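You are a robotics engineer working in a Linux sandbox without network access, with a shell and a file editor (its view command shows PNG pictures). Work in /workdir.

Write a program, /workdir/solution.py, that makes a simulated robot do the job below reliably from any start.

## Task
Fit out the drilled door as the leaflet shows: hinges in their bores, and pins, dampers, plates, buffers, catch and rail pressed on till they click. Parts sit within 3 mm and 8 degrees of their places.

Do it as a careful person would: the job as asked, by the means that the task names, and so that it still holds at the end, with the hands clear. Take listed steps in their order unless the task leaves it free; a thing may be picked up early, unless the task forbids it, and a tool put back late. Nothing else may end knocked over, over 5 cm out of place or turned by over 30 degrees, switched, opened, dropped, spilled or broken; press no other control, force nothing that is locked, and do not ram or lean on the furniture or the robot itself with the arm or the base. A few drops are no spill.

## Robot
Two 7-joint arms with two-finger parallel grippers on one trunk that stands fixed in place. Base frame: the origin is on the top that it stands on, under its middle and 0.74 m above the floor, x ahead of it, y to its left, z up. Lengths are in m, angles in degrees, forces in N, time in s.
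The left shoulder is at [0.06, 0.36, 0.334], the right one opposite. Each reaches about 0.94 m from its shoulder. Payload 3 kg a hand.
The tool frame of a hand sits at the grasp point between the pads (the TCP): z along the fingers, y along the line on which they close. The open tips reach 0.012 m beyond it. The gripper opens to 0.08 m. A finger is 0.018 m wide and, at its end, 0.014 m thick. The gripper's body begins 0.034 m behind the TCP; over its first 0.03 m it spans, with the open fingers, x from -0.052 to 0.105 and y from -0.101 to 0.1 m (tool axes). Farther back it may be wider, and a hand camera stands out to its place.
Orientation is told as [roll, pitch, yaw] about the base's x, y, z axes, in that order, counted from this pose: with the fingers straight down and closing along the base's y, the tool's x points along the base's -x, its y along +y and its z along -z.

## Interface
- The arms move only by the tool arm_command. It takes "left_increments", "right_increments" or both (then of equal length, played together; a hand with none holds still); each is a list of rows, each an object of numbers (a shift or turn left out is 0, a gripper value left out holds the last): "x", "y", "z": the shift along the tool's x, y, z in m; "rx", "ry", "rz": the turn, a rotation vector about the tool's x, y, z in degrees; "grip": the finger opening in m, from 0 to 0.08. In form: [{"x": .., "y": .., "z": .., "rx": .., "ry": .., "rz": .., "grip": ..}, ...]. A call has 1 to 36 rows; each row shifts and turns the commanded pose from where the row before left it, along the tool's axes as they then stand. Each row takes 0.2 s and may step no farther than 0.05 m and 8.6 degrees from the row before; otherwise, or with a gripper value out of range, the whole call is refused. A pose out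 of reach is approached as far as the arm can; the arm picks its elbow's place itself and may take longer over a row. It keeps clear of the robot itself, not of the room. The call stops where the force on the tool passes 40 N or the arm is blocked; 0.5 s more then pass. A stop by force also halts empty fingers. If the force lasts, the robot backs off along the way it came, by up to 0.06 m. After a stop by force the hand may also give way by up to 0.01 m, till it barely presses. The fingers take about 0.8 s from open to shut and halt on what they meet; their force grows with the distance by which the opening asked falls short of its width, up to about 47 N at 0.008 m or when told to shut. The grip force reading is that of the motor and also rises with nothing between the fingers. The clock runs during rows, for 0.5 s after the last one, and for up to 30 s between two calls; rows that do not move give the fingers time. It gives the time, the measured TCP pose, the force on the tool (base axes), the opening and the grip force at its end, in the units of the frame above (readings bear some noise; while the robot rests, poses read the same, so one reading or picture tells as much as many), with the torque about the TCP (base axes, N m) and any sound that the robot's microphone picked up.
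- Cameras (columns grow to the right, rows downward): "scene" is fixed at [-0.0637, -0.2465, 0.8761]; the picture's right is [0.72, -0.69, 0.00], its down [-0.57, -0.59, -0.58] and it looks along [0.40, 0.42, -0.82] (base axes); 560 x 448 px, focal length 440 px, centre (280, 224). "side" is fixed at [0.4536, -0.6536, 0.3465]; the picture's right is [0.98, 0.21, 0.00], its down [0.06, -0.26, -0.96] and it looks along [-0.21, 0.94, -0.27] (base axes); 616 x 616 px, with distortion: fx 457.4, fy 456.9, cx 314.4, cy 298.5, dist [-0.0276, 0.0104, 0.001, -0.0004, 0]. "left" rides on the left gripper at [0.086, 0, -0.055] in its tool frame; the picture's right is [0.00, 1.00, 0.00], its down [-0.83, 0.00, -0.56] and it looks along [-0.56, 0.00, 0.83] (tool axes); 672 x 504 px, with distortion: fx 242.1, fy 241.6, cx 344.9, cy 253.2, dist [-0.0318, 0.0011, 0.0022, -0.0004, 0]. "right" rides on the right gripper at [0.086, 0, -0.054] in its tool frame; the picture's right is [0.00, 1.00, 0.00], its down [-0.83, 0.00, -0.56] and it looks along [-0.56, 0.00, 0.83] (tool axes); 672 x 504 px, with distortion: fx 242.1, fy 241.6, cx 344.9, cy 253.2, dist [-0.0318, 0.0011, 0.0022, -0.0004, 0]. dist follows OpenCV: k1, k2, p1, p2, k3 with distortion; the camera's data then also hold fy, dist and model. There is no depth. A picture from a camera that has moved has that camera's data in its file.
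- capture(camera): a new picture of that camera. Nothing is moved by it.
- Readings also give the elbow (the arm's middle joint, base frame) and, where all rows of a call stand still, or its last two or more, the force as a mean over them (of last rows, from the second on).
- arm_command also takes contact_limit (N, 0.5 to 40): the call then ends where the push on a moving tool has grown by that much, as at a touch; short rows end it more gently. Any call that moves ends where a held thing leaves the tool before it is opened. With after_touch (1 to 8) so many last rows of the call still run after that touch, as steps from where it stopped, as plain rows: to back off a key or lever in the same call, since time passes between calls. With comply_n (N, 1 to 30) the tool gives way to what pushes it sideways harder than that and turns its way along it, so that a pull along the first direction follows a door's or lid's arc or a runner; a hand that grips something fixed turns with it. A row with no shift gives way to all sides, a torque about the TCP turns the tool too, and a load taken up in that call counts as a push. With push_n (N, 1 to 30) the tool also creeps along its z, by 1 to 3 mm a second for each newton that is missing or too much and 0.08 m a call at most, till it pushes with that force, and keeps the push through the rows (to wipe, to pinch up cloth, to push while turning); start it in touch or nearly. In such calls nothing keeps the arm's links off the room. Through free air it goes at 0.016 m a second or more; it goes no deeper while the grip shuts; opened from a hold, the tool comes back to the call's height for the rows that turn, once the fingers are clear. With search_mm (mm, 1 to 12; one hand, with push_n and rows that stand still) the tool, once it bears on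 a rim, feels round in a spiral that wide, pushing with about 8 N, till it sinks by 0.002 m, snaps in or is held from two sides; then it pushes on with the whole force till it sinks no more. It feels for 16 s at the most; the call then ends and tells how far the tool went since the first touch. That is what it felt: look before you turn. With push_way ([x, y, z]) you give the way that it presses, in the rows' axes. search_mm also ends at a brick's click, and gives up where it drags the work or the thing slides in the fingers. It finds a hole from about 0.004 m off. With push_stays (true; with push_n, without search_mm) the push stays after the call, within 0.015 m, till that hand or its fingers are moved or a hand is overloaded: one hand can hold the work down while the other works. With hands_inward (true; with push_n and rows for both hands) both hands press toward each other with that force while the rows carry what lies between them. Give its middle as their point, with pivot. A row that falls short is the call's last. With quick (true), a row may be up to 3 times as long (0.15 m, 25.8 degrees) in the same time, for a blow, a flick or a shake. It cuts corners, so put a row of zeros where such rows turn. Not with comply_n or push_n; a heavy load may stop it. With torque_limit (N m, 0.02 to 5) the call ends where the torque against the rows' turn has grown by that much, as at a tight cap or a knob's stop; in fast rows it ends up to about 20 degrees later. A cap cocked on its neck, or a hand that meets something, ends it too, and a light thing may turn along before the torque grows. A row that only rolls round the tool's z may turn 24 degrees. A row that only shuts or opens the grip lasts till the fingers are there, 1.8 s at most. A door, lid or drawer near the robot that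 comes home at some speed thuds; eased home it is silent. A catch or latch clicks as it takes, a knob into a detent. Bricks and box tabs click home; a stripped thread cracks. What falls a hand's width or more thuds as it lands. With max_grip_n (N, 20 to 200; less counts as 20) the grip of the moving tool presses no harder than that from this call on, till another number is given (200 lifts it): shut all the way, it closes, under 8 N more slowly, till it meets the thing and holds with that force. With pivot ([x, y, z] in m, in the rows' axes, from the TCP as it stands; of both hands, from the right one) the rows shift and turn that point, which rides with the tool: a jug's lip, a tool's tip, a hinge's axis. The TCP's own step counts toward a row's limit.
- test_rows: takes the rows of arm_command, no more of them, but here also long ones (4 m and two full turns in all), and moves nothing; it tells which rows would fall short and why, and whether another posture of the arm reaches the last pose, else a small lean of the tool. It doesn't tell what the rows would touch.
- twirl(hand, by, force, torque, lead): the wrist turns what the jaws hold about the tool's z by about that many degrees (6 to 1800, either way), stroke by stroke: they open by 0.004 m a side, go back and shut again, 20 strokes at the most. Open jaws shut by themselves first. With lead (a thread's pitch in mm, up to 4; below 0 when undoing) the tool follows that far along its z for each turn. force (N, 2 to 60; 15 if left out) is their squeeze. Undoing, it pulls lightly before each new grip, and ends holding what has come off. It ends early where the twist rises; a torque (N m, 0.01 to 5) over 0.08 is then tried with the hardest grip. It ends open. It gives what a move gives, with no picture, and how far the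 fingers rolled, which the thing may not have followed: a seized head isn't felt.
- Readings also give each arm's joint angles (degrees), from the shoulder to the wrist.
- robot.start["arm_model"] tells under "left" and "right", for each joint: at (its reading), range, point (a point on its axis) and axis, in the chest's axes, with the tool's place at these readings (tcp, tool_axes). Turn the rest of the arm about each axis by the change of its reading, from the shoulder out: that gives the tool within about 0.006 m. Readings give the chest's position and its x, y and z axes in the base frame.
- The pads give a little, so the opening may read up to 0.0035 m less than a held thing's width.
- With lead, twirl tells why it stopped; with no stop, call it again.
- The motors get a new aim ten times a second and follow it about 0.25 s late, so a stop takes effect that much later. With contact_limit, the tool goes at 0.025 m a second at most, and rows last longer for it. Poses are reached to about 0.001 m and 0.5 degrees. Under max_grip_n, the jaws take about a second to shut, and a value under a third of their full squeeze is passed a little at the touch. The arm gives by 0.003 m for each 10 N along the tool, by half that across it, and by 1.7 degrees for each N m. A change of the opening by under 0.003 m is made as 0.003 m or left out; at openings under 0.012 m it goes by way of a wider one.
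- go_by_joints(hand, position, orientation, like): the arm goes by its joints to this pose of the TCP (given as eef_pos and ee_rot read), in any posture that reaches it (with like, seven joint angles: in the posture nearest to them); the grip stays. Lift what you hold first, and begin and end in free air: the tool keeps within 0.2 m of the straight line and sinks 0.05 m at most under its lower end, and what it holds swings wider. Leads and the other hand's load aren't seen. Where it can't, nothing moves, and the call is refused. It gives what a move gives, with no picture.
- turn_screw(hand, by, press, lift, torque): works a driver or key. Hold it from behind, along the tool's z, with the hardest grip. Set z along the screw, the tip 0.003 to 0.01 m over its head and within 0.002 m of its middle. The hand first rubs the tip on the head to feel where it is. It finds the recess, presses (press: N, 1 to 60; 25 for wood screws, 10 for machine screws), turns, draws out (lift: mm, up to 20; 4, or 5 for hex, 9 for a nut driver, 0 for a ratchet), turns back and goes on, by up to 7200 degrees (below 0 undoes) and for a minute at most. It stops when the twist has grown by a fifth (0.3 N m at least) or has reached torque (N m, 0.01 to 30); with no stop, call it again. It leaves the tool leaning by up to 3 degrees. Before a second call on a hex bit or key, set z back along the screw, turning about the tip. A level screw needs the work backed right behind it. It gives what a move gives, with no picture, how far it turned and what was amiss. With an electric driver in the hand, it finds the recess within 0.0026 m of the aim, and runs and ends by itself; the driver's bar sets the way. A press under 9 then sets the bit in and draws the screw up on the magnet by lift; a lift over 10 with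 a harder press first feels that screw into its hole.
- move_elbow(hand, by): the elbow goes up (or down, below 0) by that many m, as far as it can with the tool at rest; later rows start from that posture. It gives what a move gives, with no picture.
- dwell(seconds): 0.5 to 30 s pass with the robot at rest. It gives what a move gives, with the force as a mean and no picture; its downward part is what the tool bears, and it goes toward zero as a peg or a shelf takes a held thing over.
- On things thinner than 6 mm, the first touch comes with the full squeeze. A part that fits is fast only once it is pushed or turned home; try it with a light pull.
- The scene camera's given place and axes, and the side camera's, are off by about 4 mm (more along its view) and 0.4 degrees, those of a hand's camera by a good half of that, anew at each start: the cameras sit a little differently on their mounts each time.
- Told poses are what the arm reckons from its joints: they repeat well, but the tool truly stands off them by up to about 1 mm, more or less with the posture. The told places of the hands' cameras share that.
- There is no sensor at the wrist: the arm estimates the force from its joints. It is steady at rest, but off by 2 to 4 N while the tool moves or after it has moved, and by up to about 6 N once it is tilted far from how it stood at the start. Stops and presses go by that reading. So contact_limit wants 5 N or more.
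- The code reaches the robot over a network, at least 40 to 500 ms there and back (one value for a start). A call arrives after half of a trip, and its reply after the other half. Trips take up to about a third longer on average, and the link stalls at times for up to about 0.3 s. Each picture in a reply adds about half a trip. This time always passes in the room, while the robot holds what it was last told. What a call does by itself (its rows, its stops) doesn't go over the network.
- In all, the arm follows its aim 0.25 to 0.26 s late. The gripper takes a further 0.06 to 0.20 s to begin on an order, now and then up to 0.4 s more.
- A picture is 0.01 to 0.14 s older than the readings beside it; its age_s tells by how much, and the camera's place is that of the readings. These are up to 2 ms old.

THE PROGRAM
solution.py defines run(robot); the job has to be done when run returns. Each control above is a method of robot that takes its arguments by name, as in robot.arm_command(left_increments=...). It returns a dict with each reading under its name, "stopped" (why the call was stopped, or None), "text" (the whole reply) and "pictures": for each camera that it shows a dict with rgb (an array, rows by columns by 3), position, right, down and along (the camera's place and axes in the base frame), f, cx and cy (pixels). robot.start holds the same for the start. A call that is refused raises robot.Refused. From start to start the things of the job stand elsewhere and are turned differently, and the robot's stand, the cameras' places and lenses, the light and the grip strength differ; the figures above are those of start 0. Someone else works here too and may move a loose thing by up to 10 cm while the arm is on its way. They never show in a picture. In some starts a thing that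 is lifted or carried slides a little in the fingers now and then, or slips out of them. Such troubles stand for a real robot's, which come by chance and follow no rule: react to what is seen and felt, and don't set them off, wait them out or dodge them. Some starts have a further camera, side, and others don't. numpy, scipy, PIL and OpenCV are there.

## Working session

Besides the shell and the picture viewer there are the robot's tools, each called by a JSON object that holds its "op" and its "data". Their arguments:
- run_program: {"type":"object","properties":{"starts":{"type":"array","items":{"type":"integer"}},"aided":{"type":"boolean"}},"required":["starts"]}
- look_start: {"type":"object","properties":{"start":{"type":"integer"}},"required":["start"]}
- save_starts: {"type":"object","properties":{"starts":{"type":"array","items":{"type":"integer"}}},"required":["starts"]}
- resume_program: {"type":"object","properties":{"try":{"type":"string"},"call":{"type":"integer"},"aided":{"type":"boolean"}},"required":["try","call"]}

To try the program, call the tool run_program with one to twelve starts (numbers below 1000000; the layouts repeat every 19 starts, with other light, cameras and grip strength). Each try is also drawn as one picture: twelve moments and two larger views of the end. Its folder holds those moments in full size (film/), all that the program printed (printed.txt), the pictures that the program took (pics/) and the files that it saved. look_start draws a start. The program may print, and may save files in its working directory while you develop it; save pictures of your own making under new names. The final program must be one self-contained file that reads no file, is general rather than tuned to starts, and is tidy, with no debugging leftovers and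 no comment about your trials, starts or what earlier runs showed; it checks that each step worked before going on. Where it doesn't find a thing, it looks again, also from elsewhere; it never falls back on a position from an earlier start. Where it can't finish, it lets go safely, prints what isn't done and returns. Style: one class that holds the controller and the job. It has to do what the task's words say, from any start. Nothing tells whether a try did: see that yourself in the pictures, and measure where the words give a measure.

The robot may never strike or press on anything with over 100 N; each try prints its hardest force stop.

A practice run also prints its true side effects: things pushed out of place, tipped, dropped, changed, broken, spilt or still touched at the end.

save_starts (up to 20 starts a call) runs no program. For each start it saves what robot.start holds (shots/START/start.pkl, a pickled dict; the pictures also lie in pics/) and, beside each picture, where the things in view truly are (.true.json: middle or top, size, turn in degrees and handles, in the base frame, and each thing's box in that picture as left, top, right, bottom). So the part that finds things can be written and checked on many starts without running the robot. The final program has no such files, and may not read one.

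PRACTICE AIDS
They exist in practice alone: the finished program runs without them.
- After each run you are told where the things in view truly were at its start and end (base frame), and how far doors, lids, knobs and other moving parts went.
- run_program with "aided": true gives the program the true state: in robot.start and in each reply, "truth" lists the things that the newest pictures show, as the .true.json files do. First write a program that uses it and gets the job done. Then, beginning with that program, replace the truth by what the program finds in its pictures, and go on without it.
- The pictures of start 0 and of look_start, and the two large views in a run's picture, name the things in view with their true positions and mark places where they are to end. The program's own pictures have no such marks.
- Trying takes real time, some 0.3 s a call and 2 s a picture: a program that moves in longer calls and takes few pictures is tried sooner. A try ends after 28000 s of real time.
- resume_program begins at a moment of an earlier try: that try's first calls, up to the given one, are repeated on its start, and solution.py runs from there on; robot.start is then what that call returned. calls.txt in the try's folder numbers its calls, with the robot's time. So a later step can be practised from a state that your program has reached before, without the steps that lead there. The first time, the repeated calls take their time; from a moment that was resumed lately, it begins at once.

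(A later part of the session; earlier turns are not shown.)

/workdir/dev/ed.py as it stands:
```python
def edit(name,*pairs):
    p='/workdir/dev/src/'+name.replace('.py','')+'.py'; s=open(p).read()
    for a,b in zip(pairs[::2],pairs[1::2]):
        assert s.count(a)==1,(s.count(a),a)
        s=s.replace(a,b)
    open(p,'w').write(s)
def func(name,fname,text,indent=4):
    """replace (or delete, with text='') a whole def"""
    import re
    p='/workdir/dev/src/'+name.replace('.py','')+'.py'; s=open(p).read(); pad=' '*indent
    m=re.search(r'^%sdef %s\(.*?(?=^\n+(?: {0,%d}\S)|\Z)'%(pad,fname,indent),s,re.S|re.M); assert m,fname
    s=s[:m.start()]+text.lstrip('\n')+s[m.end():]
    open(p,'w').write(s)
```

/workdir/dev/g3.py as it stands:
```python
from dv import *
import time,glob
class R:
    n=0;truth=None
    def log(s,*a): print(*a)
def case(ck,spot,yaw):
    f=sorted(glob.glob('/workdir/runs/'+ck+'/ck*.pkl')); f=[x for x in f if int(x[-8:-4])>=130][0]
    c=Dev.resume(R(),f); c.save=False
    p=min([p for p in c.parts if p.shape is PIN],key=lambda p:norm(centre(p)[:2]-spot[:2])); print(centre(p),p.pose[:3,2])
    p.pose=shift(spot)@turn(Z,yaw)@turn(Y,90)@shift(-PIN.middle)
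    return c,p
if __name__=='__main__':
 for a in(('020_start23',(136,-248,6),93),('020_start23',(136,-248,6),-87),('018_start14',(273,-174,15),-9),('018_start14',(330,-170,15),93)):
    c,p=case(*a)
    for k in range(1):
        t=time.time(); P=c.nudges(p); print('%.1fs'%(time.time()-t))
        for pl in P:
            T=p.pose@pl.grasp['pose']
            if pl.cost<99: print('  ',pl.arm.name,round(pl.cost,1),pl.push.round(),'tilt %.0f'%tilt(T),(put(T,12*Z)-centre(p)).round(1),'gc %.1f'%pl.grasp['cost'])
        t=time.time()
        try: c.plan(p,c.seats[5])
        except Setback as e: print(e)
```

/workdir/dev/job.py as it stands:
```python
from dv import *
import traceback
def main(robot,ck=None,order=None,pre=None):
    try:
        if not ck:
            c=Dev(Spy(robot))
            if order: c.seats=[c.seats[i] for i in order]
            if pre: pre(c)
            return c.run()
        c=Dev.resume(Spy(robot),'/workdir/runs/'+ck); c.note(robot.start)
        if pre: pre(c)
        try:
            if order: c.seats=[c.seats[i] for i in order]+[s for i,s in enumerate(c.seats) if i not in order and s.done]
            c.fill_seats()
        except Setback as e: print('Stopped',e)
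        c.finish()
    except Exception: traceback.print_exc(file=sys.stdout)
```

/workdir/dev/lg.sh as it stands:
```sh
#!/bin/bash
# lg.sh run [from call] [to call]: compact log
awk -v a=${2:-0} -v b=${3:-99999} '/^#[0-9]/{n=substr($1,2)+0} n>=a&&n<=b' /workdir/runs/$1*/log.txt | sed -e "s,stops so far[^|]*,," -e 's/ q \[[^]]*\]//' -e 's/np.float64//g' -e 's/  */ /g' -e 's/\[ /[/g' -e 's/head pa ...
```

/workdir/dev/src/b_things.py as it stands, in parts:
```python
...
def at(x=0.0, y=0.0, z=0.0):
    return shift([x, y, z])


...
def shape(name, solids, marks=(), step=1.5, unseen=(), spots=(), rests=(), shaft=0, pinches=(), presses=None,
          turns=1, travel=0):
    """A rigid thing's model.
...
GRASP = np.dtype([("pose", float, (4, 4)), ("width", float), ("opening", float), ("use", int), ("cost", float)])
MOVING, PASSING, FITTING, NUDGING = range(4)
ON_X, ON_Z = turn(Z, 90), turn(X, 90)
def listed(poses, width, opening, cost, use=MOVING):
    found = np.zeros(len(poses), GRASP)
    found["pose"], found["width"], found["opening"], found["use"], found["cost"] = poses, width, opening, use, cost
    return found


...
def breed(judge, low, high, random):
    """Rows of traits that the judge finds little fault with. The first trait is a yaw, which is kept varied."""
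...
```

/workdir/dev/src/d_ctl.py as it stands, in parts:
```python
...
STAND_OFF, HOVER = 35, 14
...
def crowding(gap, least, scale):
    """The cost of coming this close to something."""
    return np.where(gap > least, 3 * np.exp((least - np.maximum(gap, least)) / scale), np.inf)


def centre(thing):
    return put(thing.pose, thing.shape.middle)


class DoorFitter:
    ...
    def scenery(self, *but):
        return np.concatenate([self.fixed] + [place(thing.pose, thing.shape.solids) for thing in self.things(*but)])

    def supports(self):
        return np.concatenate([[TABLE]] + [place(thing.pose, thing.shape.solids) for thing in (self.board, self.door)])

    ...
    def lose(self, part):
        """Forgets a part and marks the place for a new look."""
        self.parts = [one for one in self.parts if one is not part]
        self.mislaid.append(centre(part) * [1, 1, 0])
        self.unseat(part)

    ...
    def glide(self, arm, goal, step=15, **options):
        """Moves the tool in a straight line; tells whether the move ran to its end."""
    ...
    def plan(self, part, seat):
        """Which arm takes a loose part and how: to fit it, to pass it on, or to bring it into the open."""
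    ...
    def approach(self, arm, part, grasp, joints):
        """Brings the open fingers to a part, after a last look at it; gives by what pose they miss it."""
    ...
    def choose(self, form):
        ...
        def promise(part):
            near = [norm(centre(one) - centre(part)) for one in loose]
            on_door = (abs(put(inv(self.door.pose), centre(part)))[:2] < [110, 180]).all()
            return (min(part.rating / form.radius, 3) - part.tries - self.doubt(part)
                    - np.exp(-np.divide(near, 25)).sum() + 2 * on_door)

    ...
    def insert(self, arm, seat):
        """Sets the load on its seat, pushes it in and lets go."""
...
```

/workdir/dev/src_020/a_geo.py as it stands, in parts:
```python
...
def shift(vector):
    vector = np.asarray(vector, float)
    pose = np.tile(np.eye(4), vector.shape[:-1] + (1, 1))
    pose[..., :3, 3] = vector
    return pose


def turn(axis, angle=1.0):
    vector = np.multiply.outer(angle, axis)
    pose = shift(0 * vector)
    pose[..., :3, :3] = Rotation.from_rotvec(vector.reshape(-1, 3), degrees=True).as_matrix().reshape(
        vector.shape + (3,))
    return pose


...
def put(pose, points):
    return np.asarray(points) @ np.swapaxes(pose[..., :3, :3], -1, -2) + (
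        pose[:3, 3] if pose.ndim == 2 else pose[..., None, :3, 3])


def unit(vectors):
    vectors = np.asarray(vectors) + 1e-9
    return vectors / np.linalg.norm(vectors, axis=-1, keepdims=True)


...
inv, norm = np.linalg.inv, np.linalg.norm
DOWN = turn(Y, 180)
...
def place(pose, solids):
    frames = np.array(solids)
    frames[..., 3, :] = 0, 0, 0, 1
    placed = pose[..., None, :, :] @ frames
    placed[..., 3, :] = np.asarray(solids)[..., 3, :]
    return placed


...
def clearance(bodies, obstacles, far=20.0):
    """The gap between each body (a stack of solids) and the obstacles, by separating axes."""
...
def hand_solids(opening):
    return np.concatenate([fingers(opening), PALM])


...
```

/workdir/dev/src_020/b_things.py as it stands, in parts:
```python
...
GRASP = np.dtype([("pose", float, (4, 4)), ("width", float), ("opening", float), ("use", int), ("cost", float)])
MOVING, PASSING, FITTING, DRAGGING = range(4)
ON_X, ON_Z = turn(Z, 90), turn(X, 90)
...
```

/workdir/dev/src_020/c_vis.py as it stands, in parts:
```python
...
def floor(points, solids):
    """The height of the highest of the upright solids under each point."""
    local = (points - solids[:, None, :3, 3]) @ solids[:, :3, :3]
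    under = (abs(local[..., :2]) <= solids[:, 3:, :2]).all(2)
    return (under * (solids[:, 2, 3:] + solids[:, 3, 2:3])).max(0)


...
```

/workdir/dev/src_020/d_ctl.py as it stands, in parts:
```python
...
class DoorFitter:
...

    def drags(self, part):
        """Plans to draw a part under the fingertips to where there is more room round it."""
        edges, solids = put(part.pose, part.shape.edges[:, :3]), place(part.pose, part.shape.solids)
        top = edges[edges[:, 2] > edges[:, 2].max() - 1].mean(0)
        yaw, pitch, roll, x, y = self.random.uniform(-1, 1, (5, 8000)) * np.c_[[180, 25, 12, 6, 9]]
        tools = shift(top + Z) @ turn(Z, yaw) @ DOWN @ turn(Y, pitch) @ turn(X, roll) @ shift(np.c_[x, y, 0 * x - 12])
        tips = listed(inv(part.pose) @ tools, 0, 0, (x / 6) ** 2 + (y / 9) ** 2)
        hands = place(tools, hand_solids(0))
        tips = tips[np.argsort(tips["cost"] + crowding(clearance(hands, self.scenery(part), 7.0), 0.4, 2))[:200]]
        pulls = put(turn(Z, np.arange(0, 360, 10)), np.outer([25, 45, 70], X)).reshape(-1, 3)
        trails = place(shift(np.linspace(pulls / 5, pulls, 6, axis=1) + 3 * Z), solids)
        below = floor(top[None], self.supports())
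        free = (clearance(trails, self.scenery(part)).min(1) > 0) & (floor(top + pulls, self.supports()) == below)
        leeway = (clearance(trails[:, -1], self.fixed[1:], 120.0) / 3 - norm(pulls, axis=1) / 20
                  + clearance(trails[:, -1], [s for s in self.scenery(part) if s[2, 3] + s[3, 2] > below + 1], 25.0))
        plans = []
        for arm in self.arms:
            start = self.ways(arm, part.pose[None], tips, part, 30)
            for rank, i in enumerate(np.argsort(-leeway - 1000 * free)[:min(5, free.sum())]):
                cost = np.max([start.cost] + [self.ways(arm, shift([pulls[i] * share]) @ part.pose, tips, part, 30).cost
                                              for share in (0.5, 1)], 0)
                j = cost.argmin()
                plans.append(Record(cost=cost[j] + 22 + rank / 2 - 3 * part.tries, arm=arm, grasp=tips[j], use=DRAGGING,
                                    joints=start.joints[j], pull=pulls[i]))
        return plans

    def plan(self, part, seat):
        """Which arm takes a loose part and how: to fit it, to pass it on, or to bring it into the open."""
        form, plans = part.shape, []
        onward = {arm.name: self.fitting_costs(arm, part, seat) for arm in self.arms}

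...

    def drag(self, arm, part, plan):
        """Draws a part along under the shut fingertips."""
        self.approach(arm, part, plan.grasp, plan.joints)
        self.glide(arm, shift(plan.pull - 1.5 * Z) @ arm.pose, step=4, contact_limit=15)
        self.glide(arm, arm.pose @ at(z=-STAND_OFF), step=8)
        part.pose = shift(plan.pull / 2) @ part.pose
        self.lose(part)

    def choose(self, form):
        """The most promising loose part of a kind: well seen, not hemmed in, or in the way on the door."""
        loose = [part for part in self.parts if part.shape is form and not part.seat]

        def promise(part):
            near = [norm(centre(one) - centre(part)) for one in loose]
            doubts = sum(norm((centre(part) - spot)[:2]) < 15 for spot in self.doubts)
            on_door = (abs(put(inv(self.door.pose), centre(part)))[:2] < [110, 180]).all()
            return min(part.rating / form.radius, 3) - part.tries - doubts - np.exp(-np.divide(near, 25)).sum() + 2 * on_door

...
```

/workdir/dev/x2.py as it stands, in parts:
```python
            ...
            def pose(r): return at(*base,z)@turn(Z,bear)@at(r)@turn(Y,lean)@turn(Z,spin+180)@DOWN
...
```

```bash
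cd /workdir/dev; cp src/b_things.py nudge_b.txt; cp src/d_ctl.py nudge_d.txt; cp src_020/*.py src/; cat > e3.py <<'E'
from ed import *
func('d_ctl','drags','''
    def drags(self, part):
        """Plans to draw a part under the fingertips to where there is more room round it."""
        edges, solids = put(part.pose, part.shape.edges[:, :3]), place(part.pose, part.shape.solids)
        top = edges[edges[:, 2] > edges[:, 2].max() - 1].mean(0)
        yaw, pitch, roll, x, y = self.random.uniform(-1, 1, (5, 8000)) * np.c_[[180, 25, 12, 7, 11]]
        tools = shift(top + Z) @ turn(Z, yaw) @ DOWN @ turn(Y, pitch) @ turn(X, roll) @ shift(np.c_[x, y, 0 * x - 12])
        cost = crowding(clearance(place(tools, hand_solids(0)), self.scenery(part), 7.0), 1.5, 2)
        tools = tools[np.argsort(cost + self.random.uniform(0, 2, len(cost)))[:300]]
        pulls = put(turn(Z, np.arange(0, 360, 10)), [30 * X])[:, 0]
        trails = place(shift(np.linspace(pulls / 5, pulls, 6, axis=1) + 3 * Z), solids)
        below = floor(top[None], self.supports())
        free = (clearance(trails, self.scenery(part)).min(1) > 0) & (floor(top + pulls, self.supports()) == below)
        leeway = (clearance(trails[:, -1], self.fixed[1:], 120.0) / 3
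                  + clearance(trails[:, -1], [s for s in self.scenery(part) if s[2, 3] + s[3, 2] > below + 1], 25.0))
        if part.shape.shaft:
            leeway -= abs(pulls @ part.pose[:3, 2]) / 5
        plans = []
        for rank, pull in enumerate(pulls[np.argsort(-leeway - 1000 * free)[:min(5, free.sum())]]):
            way, touch = unit(pull) @ tools[:, :3, :2] + 1e-9, put(inv(tools), [top])[:, 0, :2]
            strokes = np.minimum(1.7 * (([9, 14] + np.sign(way) * touch) / abs(way)).min(1), 30)
            tips = listed(inv(part.pose) @ tools, 0, 0, 3 - strokes / 10)
            for arm in self.arms:
                ways = [self.ways(arm, shift([share * pull]) @ part.pose, tips, part, 30) for share in (0, 0.8)]
                cost = np.maximum(ways[0].cost, ways[1].cost) + 22 + rank / 2 - 3 * part.tries + 2 * self.doubt(part)
                i = cost.argmin()
                plans.append(Record(cost=cost[i], arm=arm, grasp=tips[i], use=DRAGGING, joints=ways[0].joints[i],
                                    pull=strokes[i] * unit(pull)))
        return plans
''')
func('d_ctl','drag','''
    def drag(self, arm, part, plan):
        """Draws or rolls a part along under the shut fingertips."""
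        self.approach(arm, part, plan.grasp, plan.joints)
        self.glide(arm, shift(plan.pull) @ arm.pose, step=1.2, push_n=8, push_way=(-arm.pose[2, :3]).tolist())
        self.glide(arm, arm.pose @ at(z=-STAND_OFF), step=8)
        self.lose(part)

    def doubt(self, part):
        """How often a part has been lost sight of at this part's place."""
        return sum(norm((centre(part) - spot)[:2]) < 8 for spot in self.doubts)
''')
edit('d_ctl','''            doubts = sum(norm((centre(part) - spot)[:2]) < 15 for spot in self.doubts)
''','',
'''            return min(part.rating / form.radius, 3) - part.tries - doubts - np.exp(-np.divide(near, 25)).sum() + 2 * on_door''',
'''            return (min(part.rating / form.radius, 3) - part.tries - self.doubt(part)
                    - np.exp(-np.divide(near, 25)).sum() + 2 * on_door)''')
E
python3 e3.py; sed -i 's/c.nudges(p)/c.drags(p)/; s/pl.push/pl.pull/; s/(136,-248,6),93)/(136,-248,6),183)/; s/(.020_start23.,(136,-248,6),-87)/("020_start22",(207,-380,15),157)/; s/15),-9)/15),81)/; s/15),93)/15),183)/' g3.py; python3 g3.py | sed "s/('\([lr]\)', '\([A-Z]\)', \([0-9.]*\))/\1\2\3/g"
```

```text
[ 137.8 -245.8    4.8] [-1.   0.1 -0.2]
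0.8s
   left 25.7 [-6. 10.  0.] tilt 20 [-4.8  9.1  3.1] gc 1.9
   right 28.8 [-6. 10.  0.] tilt 20 [-4.8  9.1  3.1] gc 1.9
   left 26.1 [-7.  9.  0.] tilt 20 [-4.8  9.1  3.1] gc 1.9
   right 29.2 [-7.  9.  0.] tilt 20 [-4.8  9.1  3.1] gc 1.9
   left 26.7 [-4. 10.  0.] tilt 20 [-4.8  9.1  3.1] gc 1.9
   right 29.7 [-4. 10.  0.] tilt 20 [-4.8  9.1  3.1] gc 1.9
   left 27.8 [-6.  5.  0.] tilt 23 [-11.2   8.    4.3] gc 2.2
   right 31.1 [-9.  8.  0.] tilt 20 [-4.8  9.1  3.1] gc 1.8
   left 28.8 [-8.  5.  0.] tilt 23 [-4.7  5.7  3.7] gc 2.1
   right 31.4 [-8.  5.  0.] tilt 23 [-4.7  5.7  3.7] gc 2.1
    plans pin [lD27.3, rD30.0, lD26.9, rD30.2, lD28.6, rD30.9, lD27.7, rD31.0, lD28.2, rD31.6]
[ 206.9 -380.    15.1] [ 0.9 -0.4 -0. ]
0.6s
    plans pin []
no way to take the pin
[ 273.9 -175.4   15.3] [-0.1 -1.  -0. ]
0.3s
    plans pin []
no way to take the pin
[ 330.9 -171.3   15.1] [-1.  -0.1 -0. ]
1.3s
   left 25.2 [12. -7.  0.] tilt 4 [-0.1 -3.   6.1] gc 1.6
   right 25.1 [ 20. -12.   0.] tilt 19 [-8.  -5.7  8.3] gc 0.7
   left 24.8 [23. -8.  0.] tilt 8 [-7.4 -5.3  6.9] gc 0.5
   right 24.4 [ 27. -10.   0.] tilt 23 [-11.4  -4.3   8.3] gc 0.2
   left 26.3 [ 14. -12.   0.] tilt 9 [-11.9  -2.    7.2] gc 1.1
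   right 26.3 [ 12. -10.   0.] tilt 22 [-4.1 -7.   8.3] gc 1.4
   left 25.0 [30. -5.  0.] tilt 18 [-12.3  -5.5   8.2] gc 0.0
   right 25.9 [30. -5.  0.] tilt 17 [-16.   -4.8   9.2] gc 0.0
   left 27.6 [ 11. -14.   0.] tilt 6 [-1.3 -2.3  6.2] gc 1.2
   right 27.5 [  9. -10.   0.] tilt 21 [-16.3  -3.2   7.9] gc 1.6
    plans pin [lD24.2, rD24.5, lD24.4, rD25.2, lD26.3, rD26.9, lD24.8, rD25.4, lD27.5, rD27.7]
```

```bash
cd /workdir/dev; cat > g6.py <<'E'
from g3 import *
for a in (("020_start22",(207,-380,15),-23),('018_start14',(273,-174,15),81)):
    self,part=case(*a)
    edges, solids = put(part.pose, part.shape.edges[:, :3]), place(part.pose, part.shape.solids)
    top = edges[edges[:, 2] > edges[:, 2].max() - 1].mean(0)
    yaw, pitch, roll, x, y = self.random.uniform(-1, 1, (5, 8000)) * np.c_[[180, 25, 12, 7, 11]]
    tools = shift(top + Z) @ turn(Z, yaw) @ DOWN @ turn(Y, pitch) @ turn(X, roll) @ shift(np.c_[x, y, 0 * x - 12])
    g=clearance(place(tools, hand_solids(0)), self.scenery(part), 7.0); print([(k,(g>k).sum()) for k in (0.4,1,1.5,2,3,4)])
    pulls = put(turn(Z, np.arange(0, 360, 10)), [30 * X])[:, 0]
    trails = place(shift(np.linspace(pulls / 5, pulls, 6, axis=1) + 3 * Z), solids)
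    print(clearance(trails, self.scenery(part)).min(1).round())
    tips=listed(inv(part.pose)@tools[g>0.4],0,0,0)
    for arm in self.arms: print(np.sort(self.ways(arm,part.pose[None],tips,part,30).cost)[:8].round(1))
E
python3 g6.py | sed 's/np.int64//g'
```

```text
[ 206.9 -380.    15.1] [ 0.9 -0.4 -0. ]
[(0.4, (99)), (1, (74)), (1.5, (59)), (2, (38)), (3, (15)), (4, (4))]
[  3.   3.   3.  -1.  -5.  -9. -10. -12. -13. -13. -13. -12. -10.  -8.  -5.  -0.   3.   3.   3.   3.   3.   1.  -3.  -7.  -6.  -6.  -5.  -1.  -0.  -5.  -9.  -7.  -3.   1.   3.   3.]
[inf inf inf inf inf inf inf inf]
[4.9 5.1 5.3 5.4 5.4 5.4 5.4 5.5]
[ 273.9 -175.4   15.3] [-0.1 -1.  -0. ]
[(0.4, (206)), (1, (136)), (1.5, (94)), (2, (62)), (3, (15)), (4, (1))]
[ -6.  -5.  -8. -12. -13. -13. -13. -13. -13. -13. -13. -13. -13. -13. -13. -12.  -8.  -4.  -4.  -4.  -6.  -6.  -1.  -1.  -4.  -6.  -8.  -8.  -8.  -6.  -4.  -1.  -4.  -7.  -9.  -6.]
[1.7 1.7 1.8 1.8 1.9 1.9 1.9 1.9]
[2.5 2.8 3.1 3.1 3.2 3.2 3.2 3.3]
```

```bash
cd /workdir/dev; cp nudge_b.txt src/b_things.py; cat > e4.py <<'E'
from ed import *
edit('b_things','FITTING, NUDGING','FITTING, DRAGGING')
func('b_things','pushers','''
def strokes(spot, pull, obstacles, random):
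    """Trails of tool poses along which the shut fingertips stay on a spot that lags behind a level pull."""
    def trails(traits):
        yaw, pitch, roll, touch = *traits[:, :3].T, traits[:, 3:]
        tools = shift(spot) @ turn(Z, yaw) @ DOWN @ turn(Y, pitch) @ turn(X, roll) @ shift(-np.c_[touch, 12 + 0 * yaw])
        way = pull @ tools[:, :3, :2] + 1e-9
        share = np.minimum(1.7 * (([9, 14] + np.sign(way) * touch) / abs(way)).min(1), 1)
        return shift(np.linspace(0, np.outer(share, pull), 3)) @ tools

    def faults(traits):
        tools = trails(traits)
        gap = clearance(place(tools, hand_solids(0)), obstacles, 3.0).min(0)
        return (traits[:, 1] / 50) ** 2 - gap - np.minimum(gap, 1.5) - norm(tools[2] - tools[0], axis=(1, 2)) / 12

    return trails(breed(faults, [-25, -12, -7, -11], [25, 12, 7, 11], random))
''',0)
func('d_ctl','drags','''
    def drags(self, part):
        """Plans to draw or roll a part under the fingertips to where there is more room round it."""
        edges, obstacles = put(part.pose, part.shape.edges[:, :3]), self.scenery(part)
        top = edges[edges[:, 2] > edges[:, 2].max() - 1].mean(0)
        pulls, below = put(turn(Z, np.arange(0, 360, 10)), [30 * X])[:, 0], floor(top[None], self.supports())
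        moved = place(shift(0.5 * pulls + 3 * Z) @ part.pose, part.shape.solids)
        leeway = (clearance(moved, self.fixed[1:], 120.0) / 2 - abs(pulls @ part.pose[:3, 2]) * (part.shape.shaft > 0) / 10
                  + clearance(moved, [solid for solid in obstacles if solid[2, 3] + solid[3, 2] > below + 1], 25.0))
        plans, left = [], leeway + self.random.uniform(0, 1 + 3 * self.doubt(part), len(pulls))
        for _ in range(3):
            i = left.argmax()
            left[pulls @ pulls[i] > 0.9 * 30 ** 2] = -np.inf
            trails = inv(part.pose) @ strokes(top + Z, pulls[i], obstacles, self.random)
            lengths = norm(trails[-1] - trails[0], axis=(1, 2))
            for arm in self.arms:
                ways = [self.ways(arm, part.pose[None], listed(poses, 0, 0, 0), part, 30) for poses in trails]
                cost = np.max([way.cost for way in ways], 0) - lengths / 10 + (leeway.max() - leeway[i]) / 2
                j = cost.argmin()
                plans.append(Record(cost=cost[j] + 26 - 3 * part.tries + 2 * self.doubt(part), arm=arm, use=DRAGGING,
                                    grasp=listed(trails[0], 0, 0, 0)[j], joints=ways[0].joints[j],
                                    pull=lengths[j] * unit(pulls[i])))
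        return plans
''')
E
python3 e4.py; sed -i 's/15),157)/15),-23)/' g3.py; python3 g3.py | sed "s/('\([lr]\)', '\([A-Z]\)', \([0-9.]*\))/\1\2\3/g"
```

```text
[ 137.8 -245.8    4.8] [-1.   0.1 -0.2]
8.0s
   left 25.4 [-23.  19.   0.] tilt 22 [0.5 1.8 4.5] gc 0.0
   right 28.6 [-23.  19.   0.] tilt 22 [0.2 2.  4.7] gc 0.0
   left 26.9 [-6. 18.  0.] tilt 21 [-2.6  5.   3.7] gc 0.0
   right 30.2 [-6. 16.  0.] tilt 21 [-2.4  5.9  3.5] gc 0.0
   left 27.5 [-16.   3.   0.] tilt 23 [-5.3  8.8  2.7] gc 0.0
   right 30.9 [-16.   3.   0.] tilt 23 [-5.3  8.8  2.7] gc 0.0
    plans pin [lD26.2, rD29.4, lD26.8, rD30.0, lD27.6, rD31.0]
[ 206.9 -380.    15.1] [ 0.9 -0.4 -0. ]
5.8s
   right 28.2 [30.  0.  0.] tilt 25 [ 3.1 -7.4  9.1] gc 0.0
   right 32.9 [16. -9.  0.] tilt 14 [5.9 0.6 5.8] gc 0.0
   right 32.6 [26. 15.  0.] tilt 11 [  2.9 -12.4   7.8] gc 0.0
    plans pin [rM30.8, rD28.1, rD33.4, rD32.9]
[ 273.9 -175.4   15.3] [-0.1 -1.  -0. ]
7.6s
   left 26.6 [-4. -6.  0.] tilt 2 [-8.3 -1.3  6.8] gc 0.0
   right 28.6 [-3. -5.  0.] tilt 12 [ 8.2 -4.1  7.3] gc 0.0
   left 27.4 [ 2. -6.  0.] tilt 10 [8.2 1.6 7.9] gc 0.0
   right 30.1 [ 2. -6.  0.] tilt 10 [0.2 1.4 6.1] gc 0.0
   left 26.2 [-27.  -5.   0.] tilt 10 [ 7.9 -3.8  8.7] gc 0.0
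   right 29.0 [-29.  -5.   0.] tilt 15 [6.7 0.3 8.1] gc 0.0
    plans pin [lD26.6, rD29.4, lD27.6, rD30.4, lD26.2, rD29.2]
[ 330.9 -171.3   15.1] [-1.  -0.1 -0. ]
8.1s
   left 26.0 [  7. -12.   0.] tilt 4 [-0.3 -5.7  7. ] gc 0.0
   right 26.5 [  6. -11.   0.] tilt 13 [-7.5 -8.1  8.1] gc 0.0
   left 28.4 [  0. -12.   0.] tilt 6 [ 2.9 -2.4  6.3] gc 0.0
   right 29.1 [ 0. -9.  0.] tilt 16 [ -6.1 -11.3   9.4] gc 0.0
   left 28.3 [ 21. -12.   0.] tilt 15 [-15.6  -2.1   8.6] gc 0.0
   right 28.9 [ 18. -10.   0.] tilt 10 [-7.2 -7.   7.5] gc 0.0
    plans pin [lD25.9, rD26.7, lD28.5, rD29.2, lD28.4, rD28.6]
```

```bash
cd /workdir; cat > solution.py <<'E'
import sys; sys.path.insert(0,'/workdir/dev')
from job import main
def run(robot): main(robot,ck='020_start23/ck0257.pkl',order=[4])
E
```

```text
(no output)
```

{"op": "resume_program", "data": {"try": "020_start23", "call": 257, "aided": true}}

```text
start 23: the program ran to its end; ended at 731 s after 113 calls; force stops 0; side effects: none; picture: runs/022_start23/film.png
truly, at the start (base frame, m): cup hinge middle [0.43, 0.299, 0.044], turned -81.0 degrees; cup hinge middle [0.325, 0.295, 0.044], turned -90.0 degrees; hinge damper middle [0.44, 0.404, 0.02], turned -15.0 degrees; cross plate middle [0.25, 0.319, 0.021], turned -18.0 degrees; hinge damper middle [0.362, 0.48, 0.011], turned -127.0 degrees; cross plate middle [0.319, 0.426, 0.021], turned 159.0 degrees; locking pin middle [0.136, -0.248, 0.006], turned 93.0 degrees; locking pin middle [0.241, -0.195, 0.024], turned -90.0 degrees; locking pin middle [0.258, -0.229, 0.015], turned -118.0 degrees; locking pin middle [0.32, -0.242, 0.015], turned 14.0 degrees; door buffer middle [0.383, -0.299, 0.016], turned -136.0 degrees; door buffer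 middle [0.273, -0.319, 0.016], turned -29.0 degrees; catch button middle [0.218, -0.314, 0.02], turned 174.0 degrees; glove rail middle [0.31, -0.27, 0.04], turned 0.0 degrees; door leaflet middle [0.583, 0.071, 0.133], turned -91.0 degrees; green kit board middle [0.31, 0.045, 0.013], turned -90.0 degrees
truly, at the end (base frame, m): cup hinge middle [0.378, -0.06, 0.05], turned -89.0 degrees; cup hinge middle [0.378, 0.15, 0.05], turned -90.0 degrees; hinge damper middle [0.44, 0.404, 0.02], turned -15.0 degrees; cross plate middle [0.25, 0.319, 0.021], turned -19.0 degrees; hinge damper middle [0.362, 0.48, 0.011], turned -127.0 degrees; cross plate middle [0.319, 0.426, 0.021], turned 159.0 degrees; locking pin middle [0.372, -0.036, 0.028], turned 136.0 degrees; locking pin middle [0.372, 0.126, 0.028], turned 31.0 degrees; locking pin middle [0.257, -0.228, 0.015], turned 153.0 degrees; locking pin middle [0.372, 0.174, 0.029], turned -112.0 degrees; door buffer middle [0.38, -0.298, 0.016], turned 150.0 degrees; door buffer middle [0.275, -0.317, 0.016], turned 52.0 degrees; catch button middle [0.218, -0.314, 0.02], turned 174.0 degrees; glove rail middle [0.31, -0.27, 0.04], turned 0.0 degrees; chopstick middle [0.176, -0.72, 0.002], turned -90.0 degrees; chopstick middle [0.16, -0.72, 0.002], turned -90.0 degrees
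The door is fitted out.
```

```bash
cd /workdir/dev; ./lg.sh 022_start23 | grep -A1 "TRUTH\|plans\|push_n\|reached\|SETBACK" | grep -v "^--\|view\|CHECK" | sed "s/('\([lr]\)', '\([A-Z]\)', \([0-9.]*\))/\1\2\3/g" | cut -c1-170 | head -30; cat > ../solution.py <<'E'
import sys; sys.path.insert(0,'/workdir/dev')
from job import main
def run(robot): main(robot,ck='020_start22/ck0135.pkl',order=[2])
E
```

```text
 TRUTH pin [136. -248. 6.] yaw 93.0 tilt 90 mine-true [-0.9 -0. 0.7] my tilt 90 yaw -85
 plans pin [lD24.8, rD28.2, lD26.8, rD30.2, lD25.7, rD29.2]
#266 t530 L [0 0 0] x1 [0.0] -> [147. -242.1 133.4] [13.9 -21.9 -149.6] F [-0.2 -0.7 -3.8] gap 0.0 
 reached [-0.5 1.2 -0.5] [0. 0.2 0.1]
#272 t544 L [-4.6 -29.3 -4.3] x25 {'push_n': 8, 'push_way': [0.37, -0.19, 0.91]} -> [127.4 -228.7 21.8] [12.2 -21.8 -139.3] F [4.5 3.5 7.7] gap 0.0 
#273 t545 L [-0. 0. -35.] x5 -> [129. -214.6 48.2] [12.2 -21.8 -139.3] F [-1.9 -0.4 -4.8] gap 0.0 
 TRUTH pin [120. -242. 6.] yaw 118.0 tilt 90 mine-true [-0.9 -0.4 0.2] my tilt 90 yaw -63
 plans pin [lM25.5, rM29.0]
#295 t592 L [0 0 0] x1 [24.4] -> [105.9 -176.9 147.2] [-7.7 8. 67.5] F [0. -1.9 -4.4] gap 24.7 
 reached [-0.2 1.2 0.4] [0.5 -0.1 -0.1]
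#303 t606 L [0 0 0] x1 [0.0] -> [122.3 -239.6 16.5] [-0.7 -25.6 -107.5] F [-1.6 -1.9 -1.8] gap 11.0 
 TRUTH pin [308. 47. 33.] yaw 76.0 tilt 90 mine-true [0. 0.2 1. ] my tilt 90 yaw 75
 plans pin [lM28.2, lP11.5, lP11.7, lP11.9, lP12.1, rM28.2, rP11.8, rP11.6, rP10.7, rP11.3
#325 t652 R [0 0 0] x1 [14.0] -> [241.5 37.4 118.9] [13.2 -10. -96.5] F [-1.2 1. 0.1] gap 13.9 
 reached [0.3 0. 0.7] [0.2 -0.2 -0.2]
#332 t667 R [0 0 0] x1 [0.0] -> [299.3 49.5 41.6] [-0.2 0. -14.4] F [-0.1 -0.4 1. ] gap 6.0 
 reached [0.1 0.5 0. ] [0.3 -0.2 -0.2]
#351 t700 L [0 0 0] x1 [0.0] -> [374.3 -94.4 194.1] [-47.1 -32.2 -43.8] F [0.5 1.6 -2.6] gap 11.0 
 TRUTH pin [364. -26. 102.] yaw 137.0 tilt 4 mine-true [-0.3 0.4 0.6] my tilt 3 yaw 30
#360 t715 L [3. 0.8 50.2] x4 -> [372.6 -37.2 70. ] [0.2 -18. -60.1] F [-1. -1.1 -3.2] gap 10.8 
 TRUTH pin [371. -36. 53.] yaw 137.0 tilt 1 mine-true [-0.4 0.8 0.5] my tilt 1 yaw 30
#362 t716 L [2.2 -0.5 8.4] x1 -> [372.4 -37.7 61.5] [0.6 -18.6 -60.2] F [0. -1.3 -2.4] gap 10.8 
#364 t721 L [0. 0. 0.] x8 {'push_n': 26, 'push_way': [0.32, -0.01, 0.95]} -> [373. -37.9 44.2] [0.5 -18.9 -60.3] F [-6. 4.3 21.6] gap 11.0 heard: snap
 pushed 0.11 [0.6 -0.2] 1
 TRUTH pin [372. -36. 28.] yaw 136.0 tilt 1 mine-true [-1.3 -0.2 -0.5] my tilt 0 yaw -90
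 SEATED pin True
```

{"op": "resume_program", "data": {"try": "020_start22", "call": 135, "aided": true}}

```text
start 22: the program ran to its end; ended at 891 s after 310 calls; force stops 0; side effects: none; picture: runs/023_start22/film.png
truly, at the start (base frame, m): cup hinge middle [0.305, 0.364, 0.035], turned 69.0 degrees; cup hinge middle [0.325, 0.145, 0.044], turned -90.0 degrees; hinge damper middle [0.503, 0.346, 0.011], turned -67.0 degrees; cross plate middle [0.236, 0.14, 0.021], turned -90.0 degrees; hinge damper middle [0.411, 0.218, 0.02], turned 32.0 degrees; cross plate middle [0.221, 0.245, 0.021], turned -166.0 degrees; locking pin middle [0.352, -0.313, 0.015], turned -83.0 degrees; locking pin middle [0.321, -0.378, 0.015], turned -115.0 degrees; locking pin middle [0.207, -0.381, 0.015], turned 157.0 degrees; locking pin middle [0.333, -0.345, 0.024], turned -90.0 degrees; door buffer middle [0.487, -0.368, 0.007], turned -150.0 degrees; door buffer middle [0.289, -0.518, 0.01], turned 19.0 degrees; catch button middle [0.367, -0.494, 0.011], turned 9.0 degrees; glove rail middle [0.31, -0.42, 0.04], turned 0.0 degrees; door leaflet middle [0.581, -0.099, 0.133], turned -91.0 degrees; green kit board middle [0.31, -0.105, 0.013], turned -90.0 degrees
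truly, at the end (base frame, m): cup hinge middle [0.381, -0.209, 0.05], turned -91.0 degrees; cup hinge middle [0.378, 0.0, 0.05], turned -90.0 degrees; hinge damper middle [0.503, 0.346, 0.011], turned -67.0 degrees; cross plate middle [0.236, 0.14, 0.021], turned -90.0 degrees; hinge damper middle [0.412, 0.219, 0.02], turned 32.0 degrees; cross plate middle [0.221, 0.245, 0.021], turned -166.0 degrees; locking pin middle [0.372, 0.025, 0.028], turned -50.0 degrees; locking pin middle [0.32, -0.377, 0.015], turned 156.0 degrees; locking pin middle [0.259, -0.387, 0.015], turned 5.0 degrees; locking pin middle [0.333, -0.345, 0.024], turned -90.0 degrees; door buffer middle [0.487, -0.368, 0.007], turned -150.0 degrees; door buffer middle [0.289, -0.518, 0.01], turned 19.0 degrees; catch button middle [0.367, -0.494, 0.011], turned 9.0 degrees; glove rail middle [0.31, -0.42, 0.04], turned 0.0 degrees
The door is fitted out.
```

```bash
cd /workdir/dev; ./lg.sh 023_start22 | grep "TRUTH\|plans\|push_n\|reached\|SETBACK\|found pin" | sed "s/('\([lr]\)', '\([A-Z]\)', \([0-9.]*\))/\1\2\3/g" | cut -c1-170 | head -70
```

```text
 TRUTH pin [208. -380. 15.] yaw 68.0 tilt 90 mine-true [-0.6 0.2 1.8] my tilt 90 yaw 66
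 plans pin [rM29.6, rD28.0, rD32.2, rD32.2]
 reached [-0.1 0. 1. ] [-0.1 0.1 -0.3]
#162 t309 R [27.1 9.4 -7.9] x25 {'push_n': 8, 'push_way': [0.34, -0.2, 0.92]} -> [242.6 -384.2 32.9] [11.9 -20. -165.3] F [1. 0.6 6.8] gap 0.0 
 found pin [332.3 -344.9 24.4] 51.32
 found pin [215.1 -371.2 16.2] 46.12
 found pin [318.8 -377.8 16. ] 43.88
 TRUTH pin [216. -371. 15.] yaw 8.0 tilt 90 mine-true [-0.8 0. 0.6] my tilt 90 yaw 7
 plans pin [rD29.8, rD29.7, rD33.0]
 reached [-0.6 0.1 -0.9] [0.3 0.2 -0.3]
#208 t406 R [21.3 20.9 -3.5] x26 {'push_n': 8, 'push_way': [0.34, -0.19, 0.92]} -> [243.3 -387.8 33.3] [11.5 -19.9 -158.9] F [0.3 1.4 6.9] gap 0.0 
 found pin [230.1 -378.9 15.8] 50.51
 found pin [332.6 -345.1 24.2] 47.62
 found pin [319. -377.5 16. ] 28.45
 TRUTH pin [231. -379. 15.] yaw -35.0 tilt 90 mine-true [-0.6 0.3 1.2] my tilt 90 yaw -35
 plans pin [rD28.1, rD32.5, rD33.0]
 reached [0.6 0.2 0.1] [0.3 -0. -0. ]
#250 t499 R [25.4 -13.7 -3.8] x25 {'push_n': 8, 'push_way': [0.05, -0.19, 0.98]} -> [251.1 -386.3 32.2] [10.9 -2.8 141.1] F [-0.5 -3.2 7.3] gap 0.0 
 found pin [332.5 -345.4 24.3] 49.63
 found pin [240.7 -383.9 15.4] 46.18
 found pin [350.4 -313.9 16.1] 45.71
 found pin [318.8 -377.5 15.5] 35.52
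 TRUTH pin [241. -383. 15.] yaw 161.0 tilt 77 mine-true [-0.6 -0.2 0.2] my tilt 79 yaw -200
 plans pin [rD27.5, rD32.4, rD32.1]
 reached [0.3 -0.9 1.1] [0.4 -0. 0. ]
#294 t597 R [20.1 -21.9 -4.2] x26 {'push_n': 8, 'push_way': [0.02, -0.17, 0.99]} -> [264.5 -386.6 32. ] [9.9 -1.3 132.2] F [0.6 -1.5 8.3] gap 0.0 
 found pin [350.3 -313.7 16.1] 51.13
 found pin [332.2 -345.2 24.3] 44.32
 found pin [319. -377.9 16. ] 43.47
 found pin [249.6 -387.8 15.8] 40.05
 TRUTH pin [251. -388. 15.] yaw 169.0 tilt 90 mine-true [-1.1 0.6 1.1] my tilt 90 yaw -192
 plans pin [rD27.6, rD30.1, rD33.6]
 reached [0.9 -0.6 0.1] [0.1 0. -0. ]
#344 t710 R [26.7 -11.5 -5.6] x25 {'push_n': 8, 'push_way': [0.11, -0.2, 0.97]} -> [273.6 -374.9 28.2] [12. -6.7 175.3] F [0. 0.2 6.3] gap 0.0 
 found pin [318.3 -378.4 14.4] 45.29
 found pin [332.9 -345.3 23.9] 43.8
 found pin [350.4 -313.7 15.7] 42.34
 found pin [257.8 -387.1 14.8] 30.98
 TRUTH pin [351. -313. 15.] yaw -173.0 tilt 90 mine-true [-0.9 -0.1 1.3] my tilt 90 yaw -172
 plans pin [lM19.7, rM20.9]
 reached [0.2 0.5 0.1] [0.2 -0.4 0. ]
 TRUTH pin [315. -104. 33.] yaw -100.0 tilt 90 mine-true [-1.1 -0.8 1. ] my tilt 90 yaw -99
 plans pin [lM28.3, lP11.3, lP11.4, lP11.8, lP12.9, rM29.0, rP11.7, rP11.7, rP12.4, rP13.3
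 reached [0.2 0. -0.2] [-0.1 0.4 0.1]
 reached [0.2 -0. -0.3] [-0. 0.2 0.1]
 SETBACK no free way for the left arm
 TRUTH pin [373. 24. 102.] yaw -51.0 tilt 1 mine-true [-1. 0.3 0.5] my tilt 0 yaw 44
 TRUTH pin [372. 23. 54.] yaw -51.0 tilt 1 mine-true [-0.4 0.1 0.6] my tilt 1 yaw 45
#434 t873 R [0. 0. 0.] x8 {'push_n': 14, 'push_way': [-0.01, 0.01, 1.0]} -> [370.1 28.9 50. ] [-0.3 0.4 105.5] F [-2.1 -4. 13.9] gap 10.6 
#435 t875 R [0.3 0.5 0. ] x8 {'push_n': 14, 'push_way': [-0.01, 0.01, 1.0]} -> [370.1 29. 49.9] [-0.3 0.4 105.5] F [-1.9 -3.6 13.7] gap 10.6 
#436 t877 R [0. 0. 0.] x8 {'push_n': 26, 'push_way': [-0.01, 0.01, 1.0]} -> [370.2 29.1 47.8] [-0.3 0.5 105.4] F [-5.5 -7.4 25.8] gap 10.6 
#437 t880 R [0.4 0.7 0. ] x8 {'push_n': 26, 'push_way': [-0.01, 0.01, 1.0]} -> [370.5 28.9 44.2] [-0.4 0.3 105.5] F [-4.6 -6.8 27. ] gap 10.6 heard: snap
 TRUTH pin [372. 25. 28.] yaw -50.0 tilt 1 mine-true [-0.9 -1. -0. ] my tilt 0 yaw -90
```

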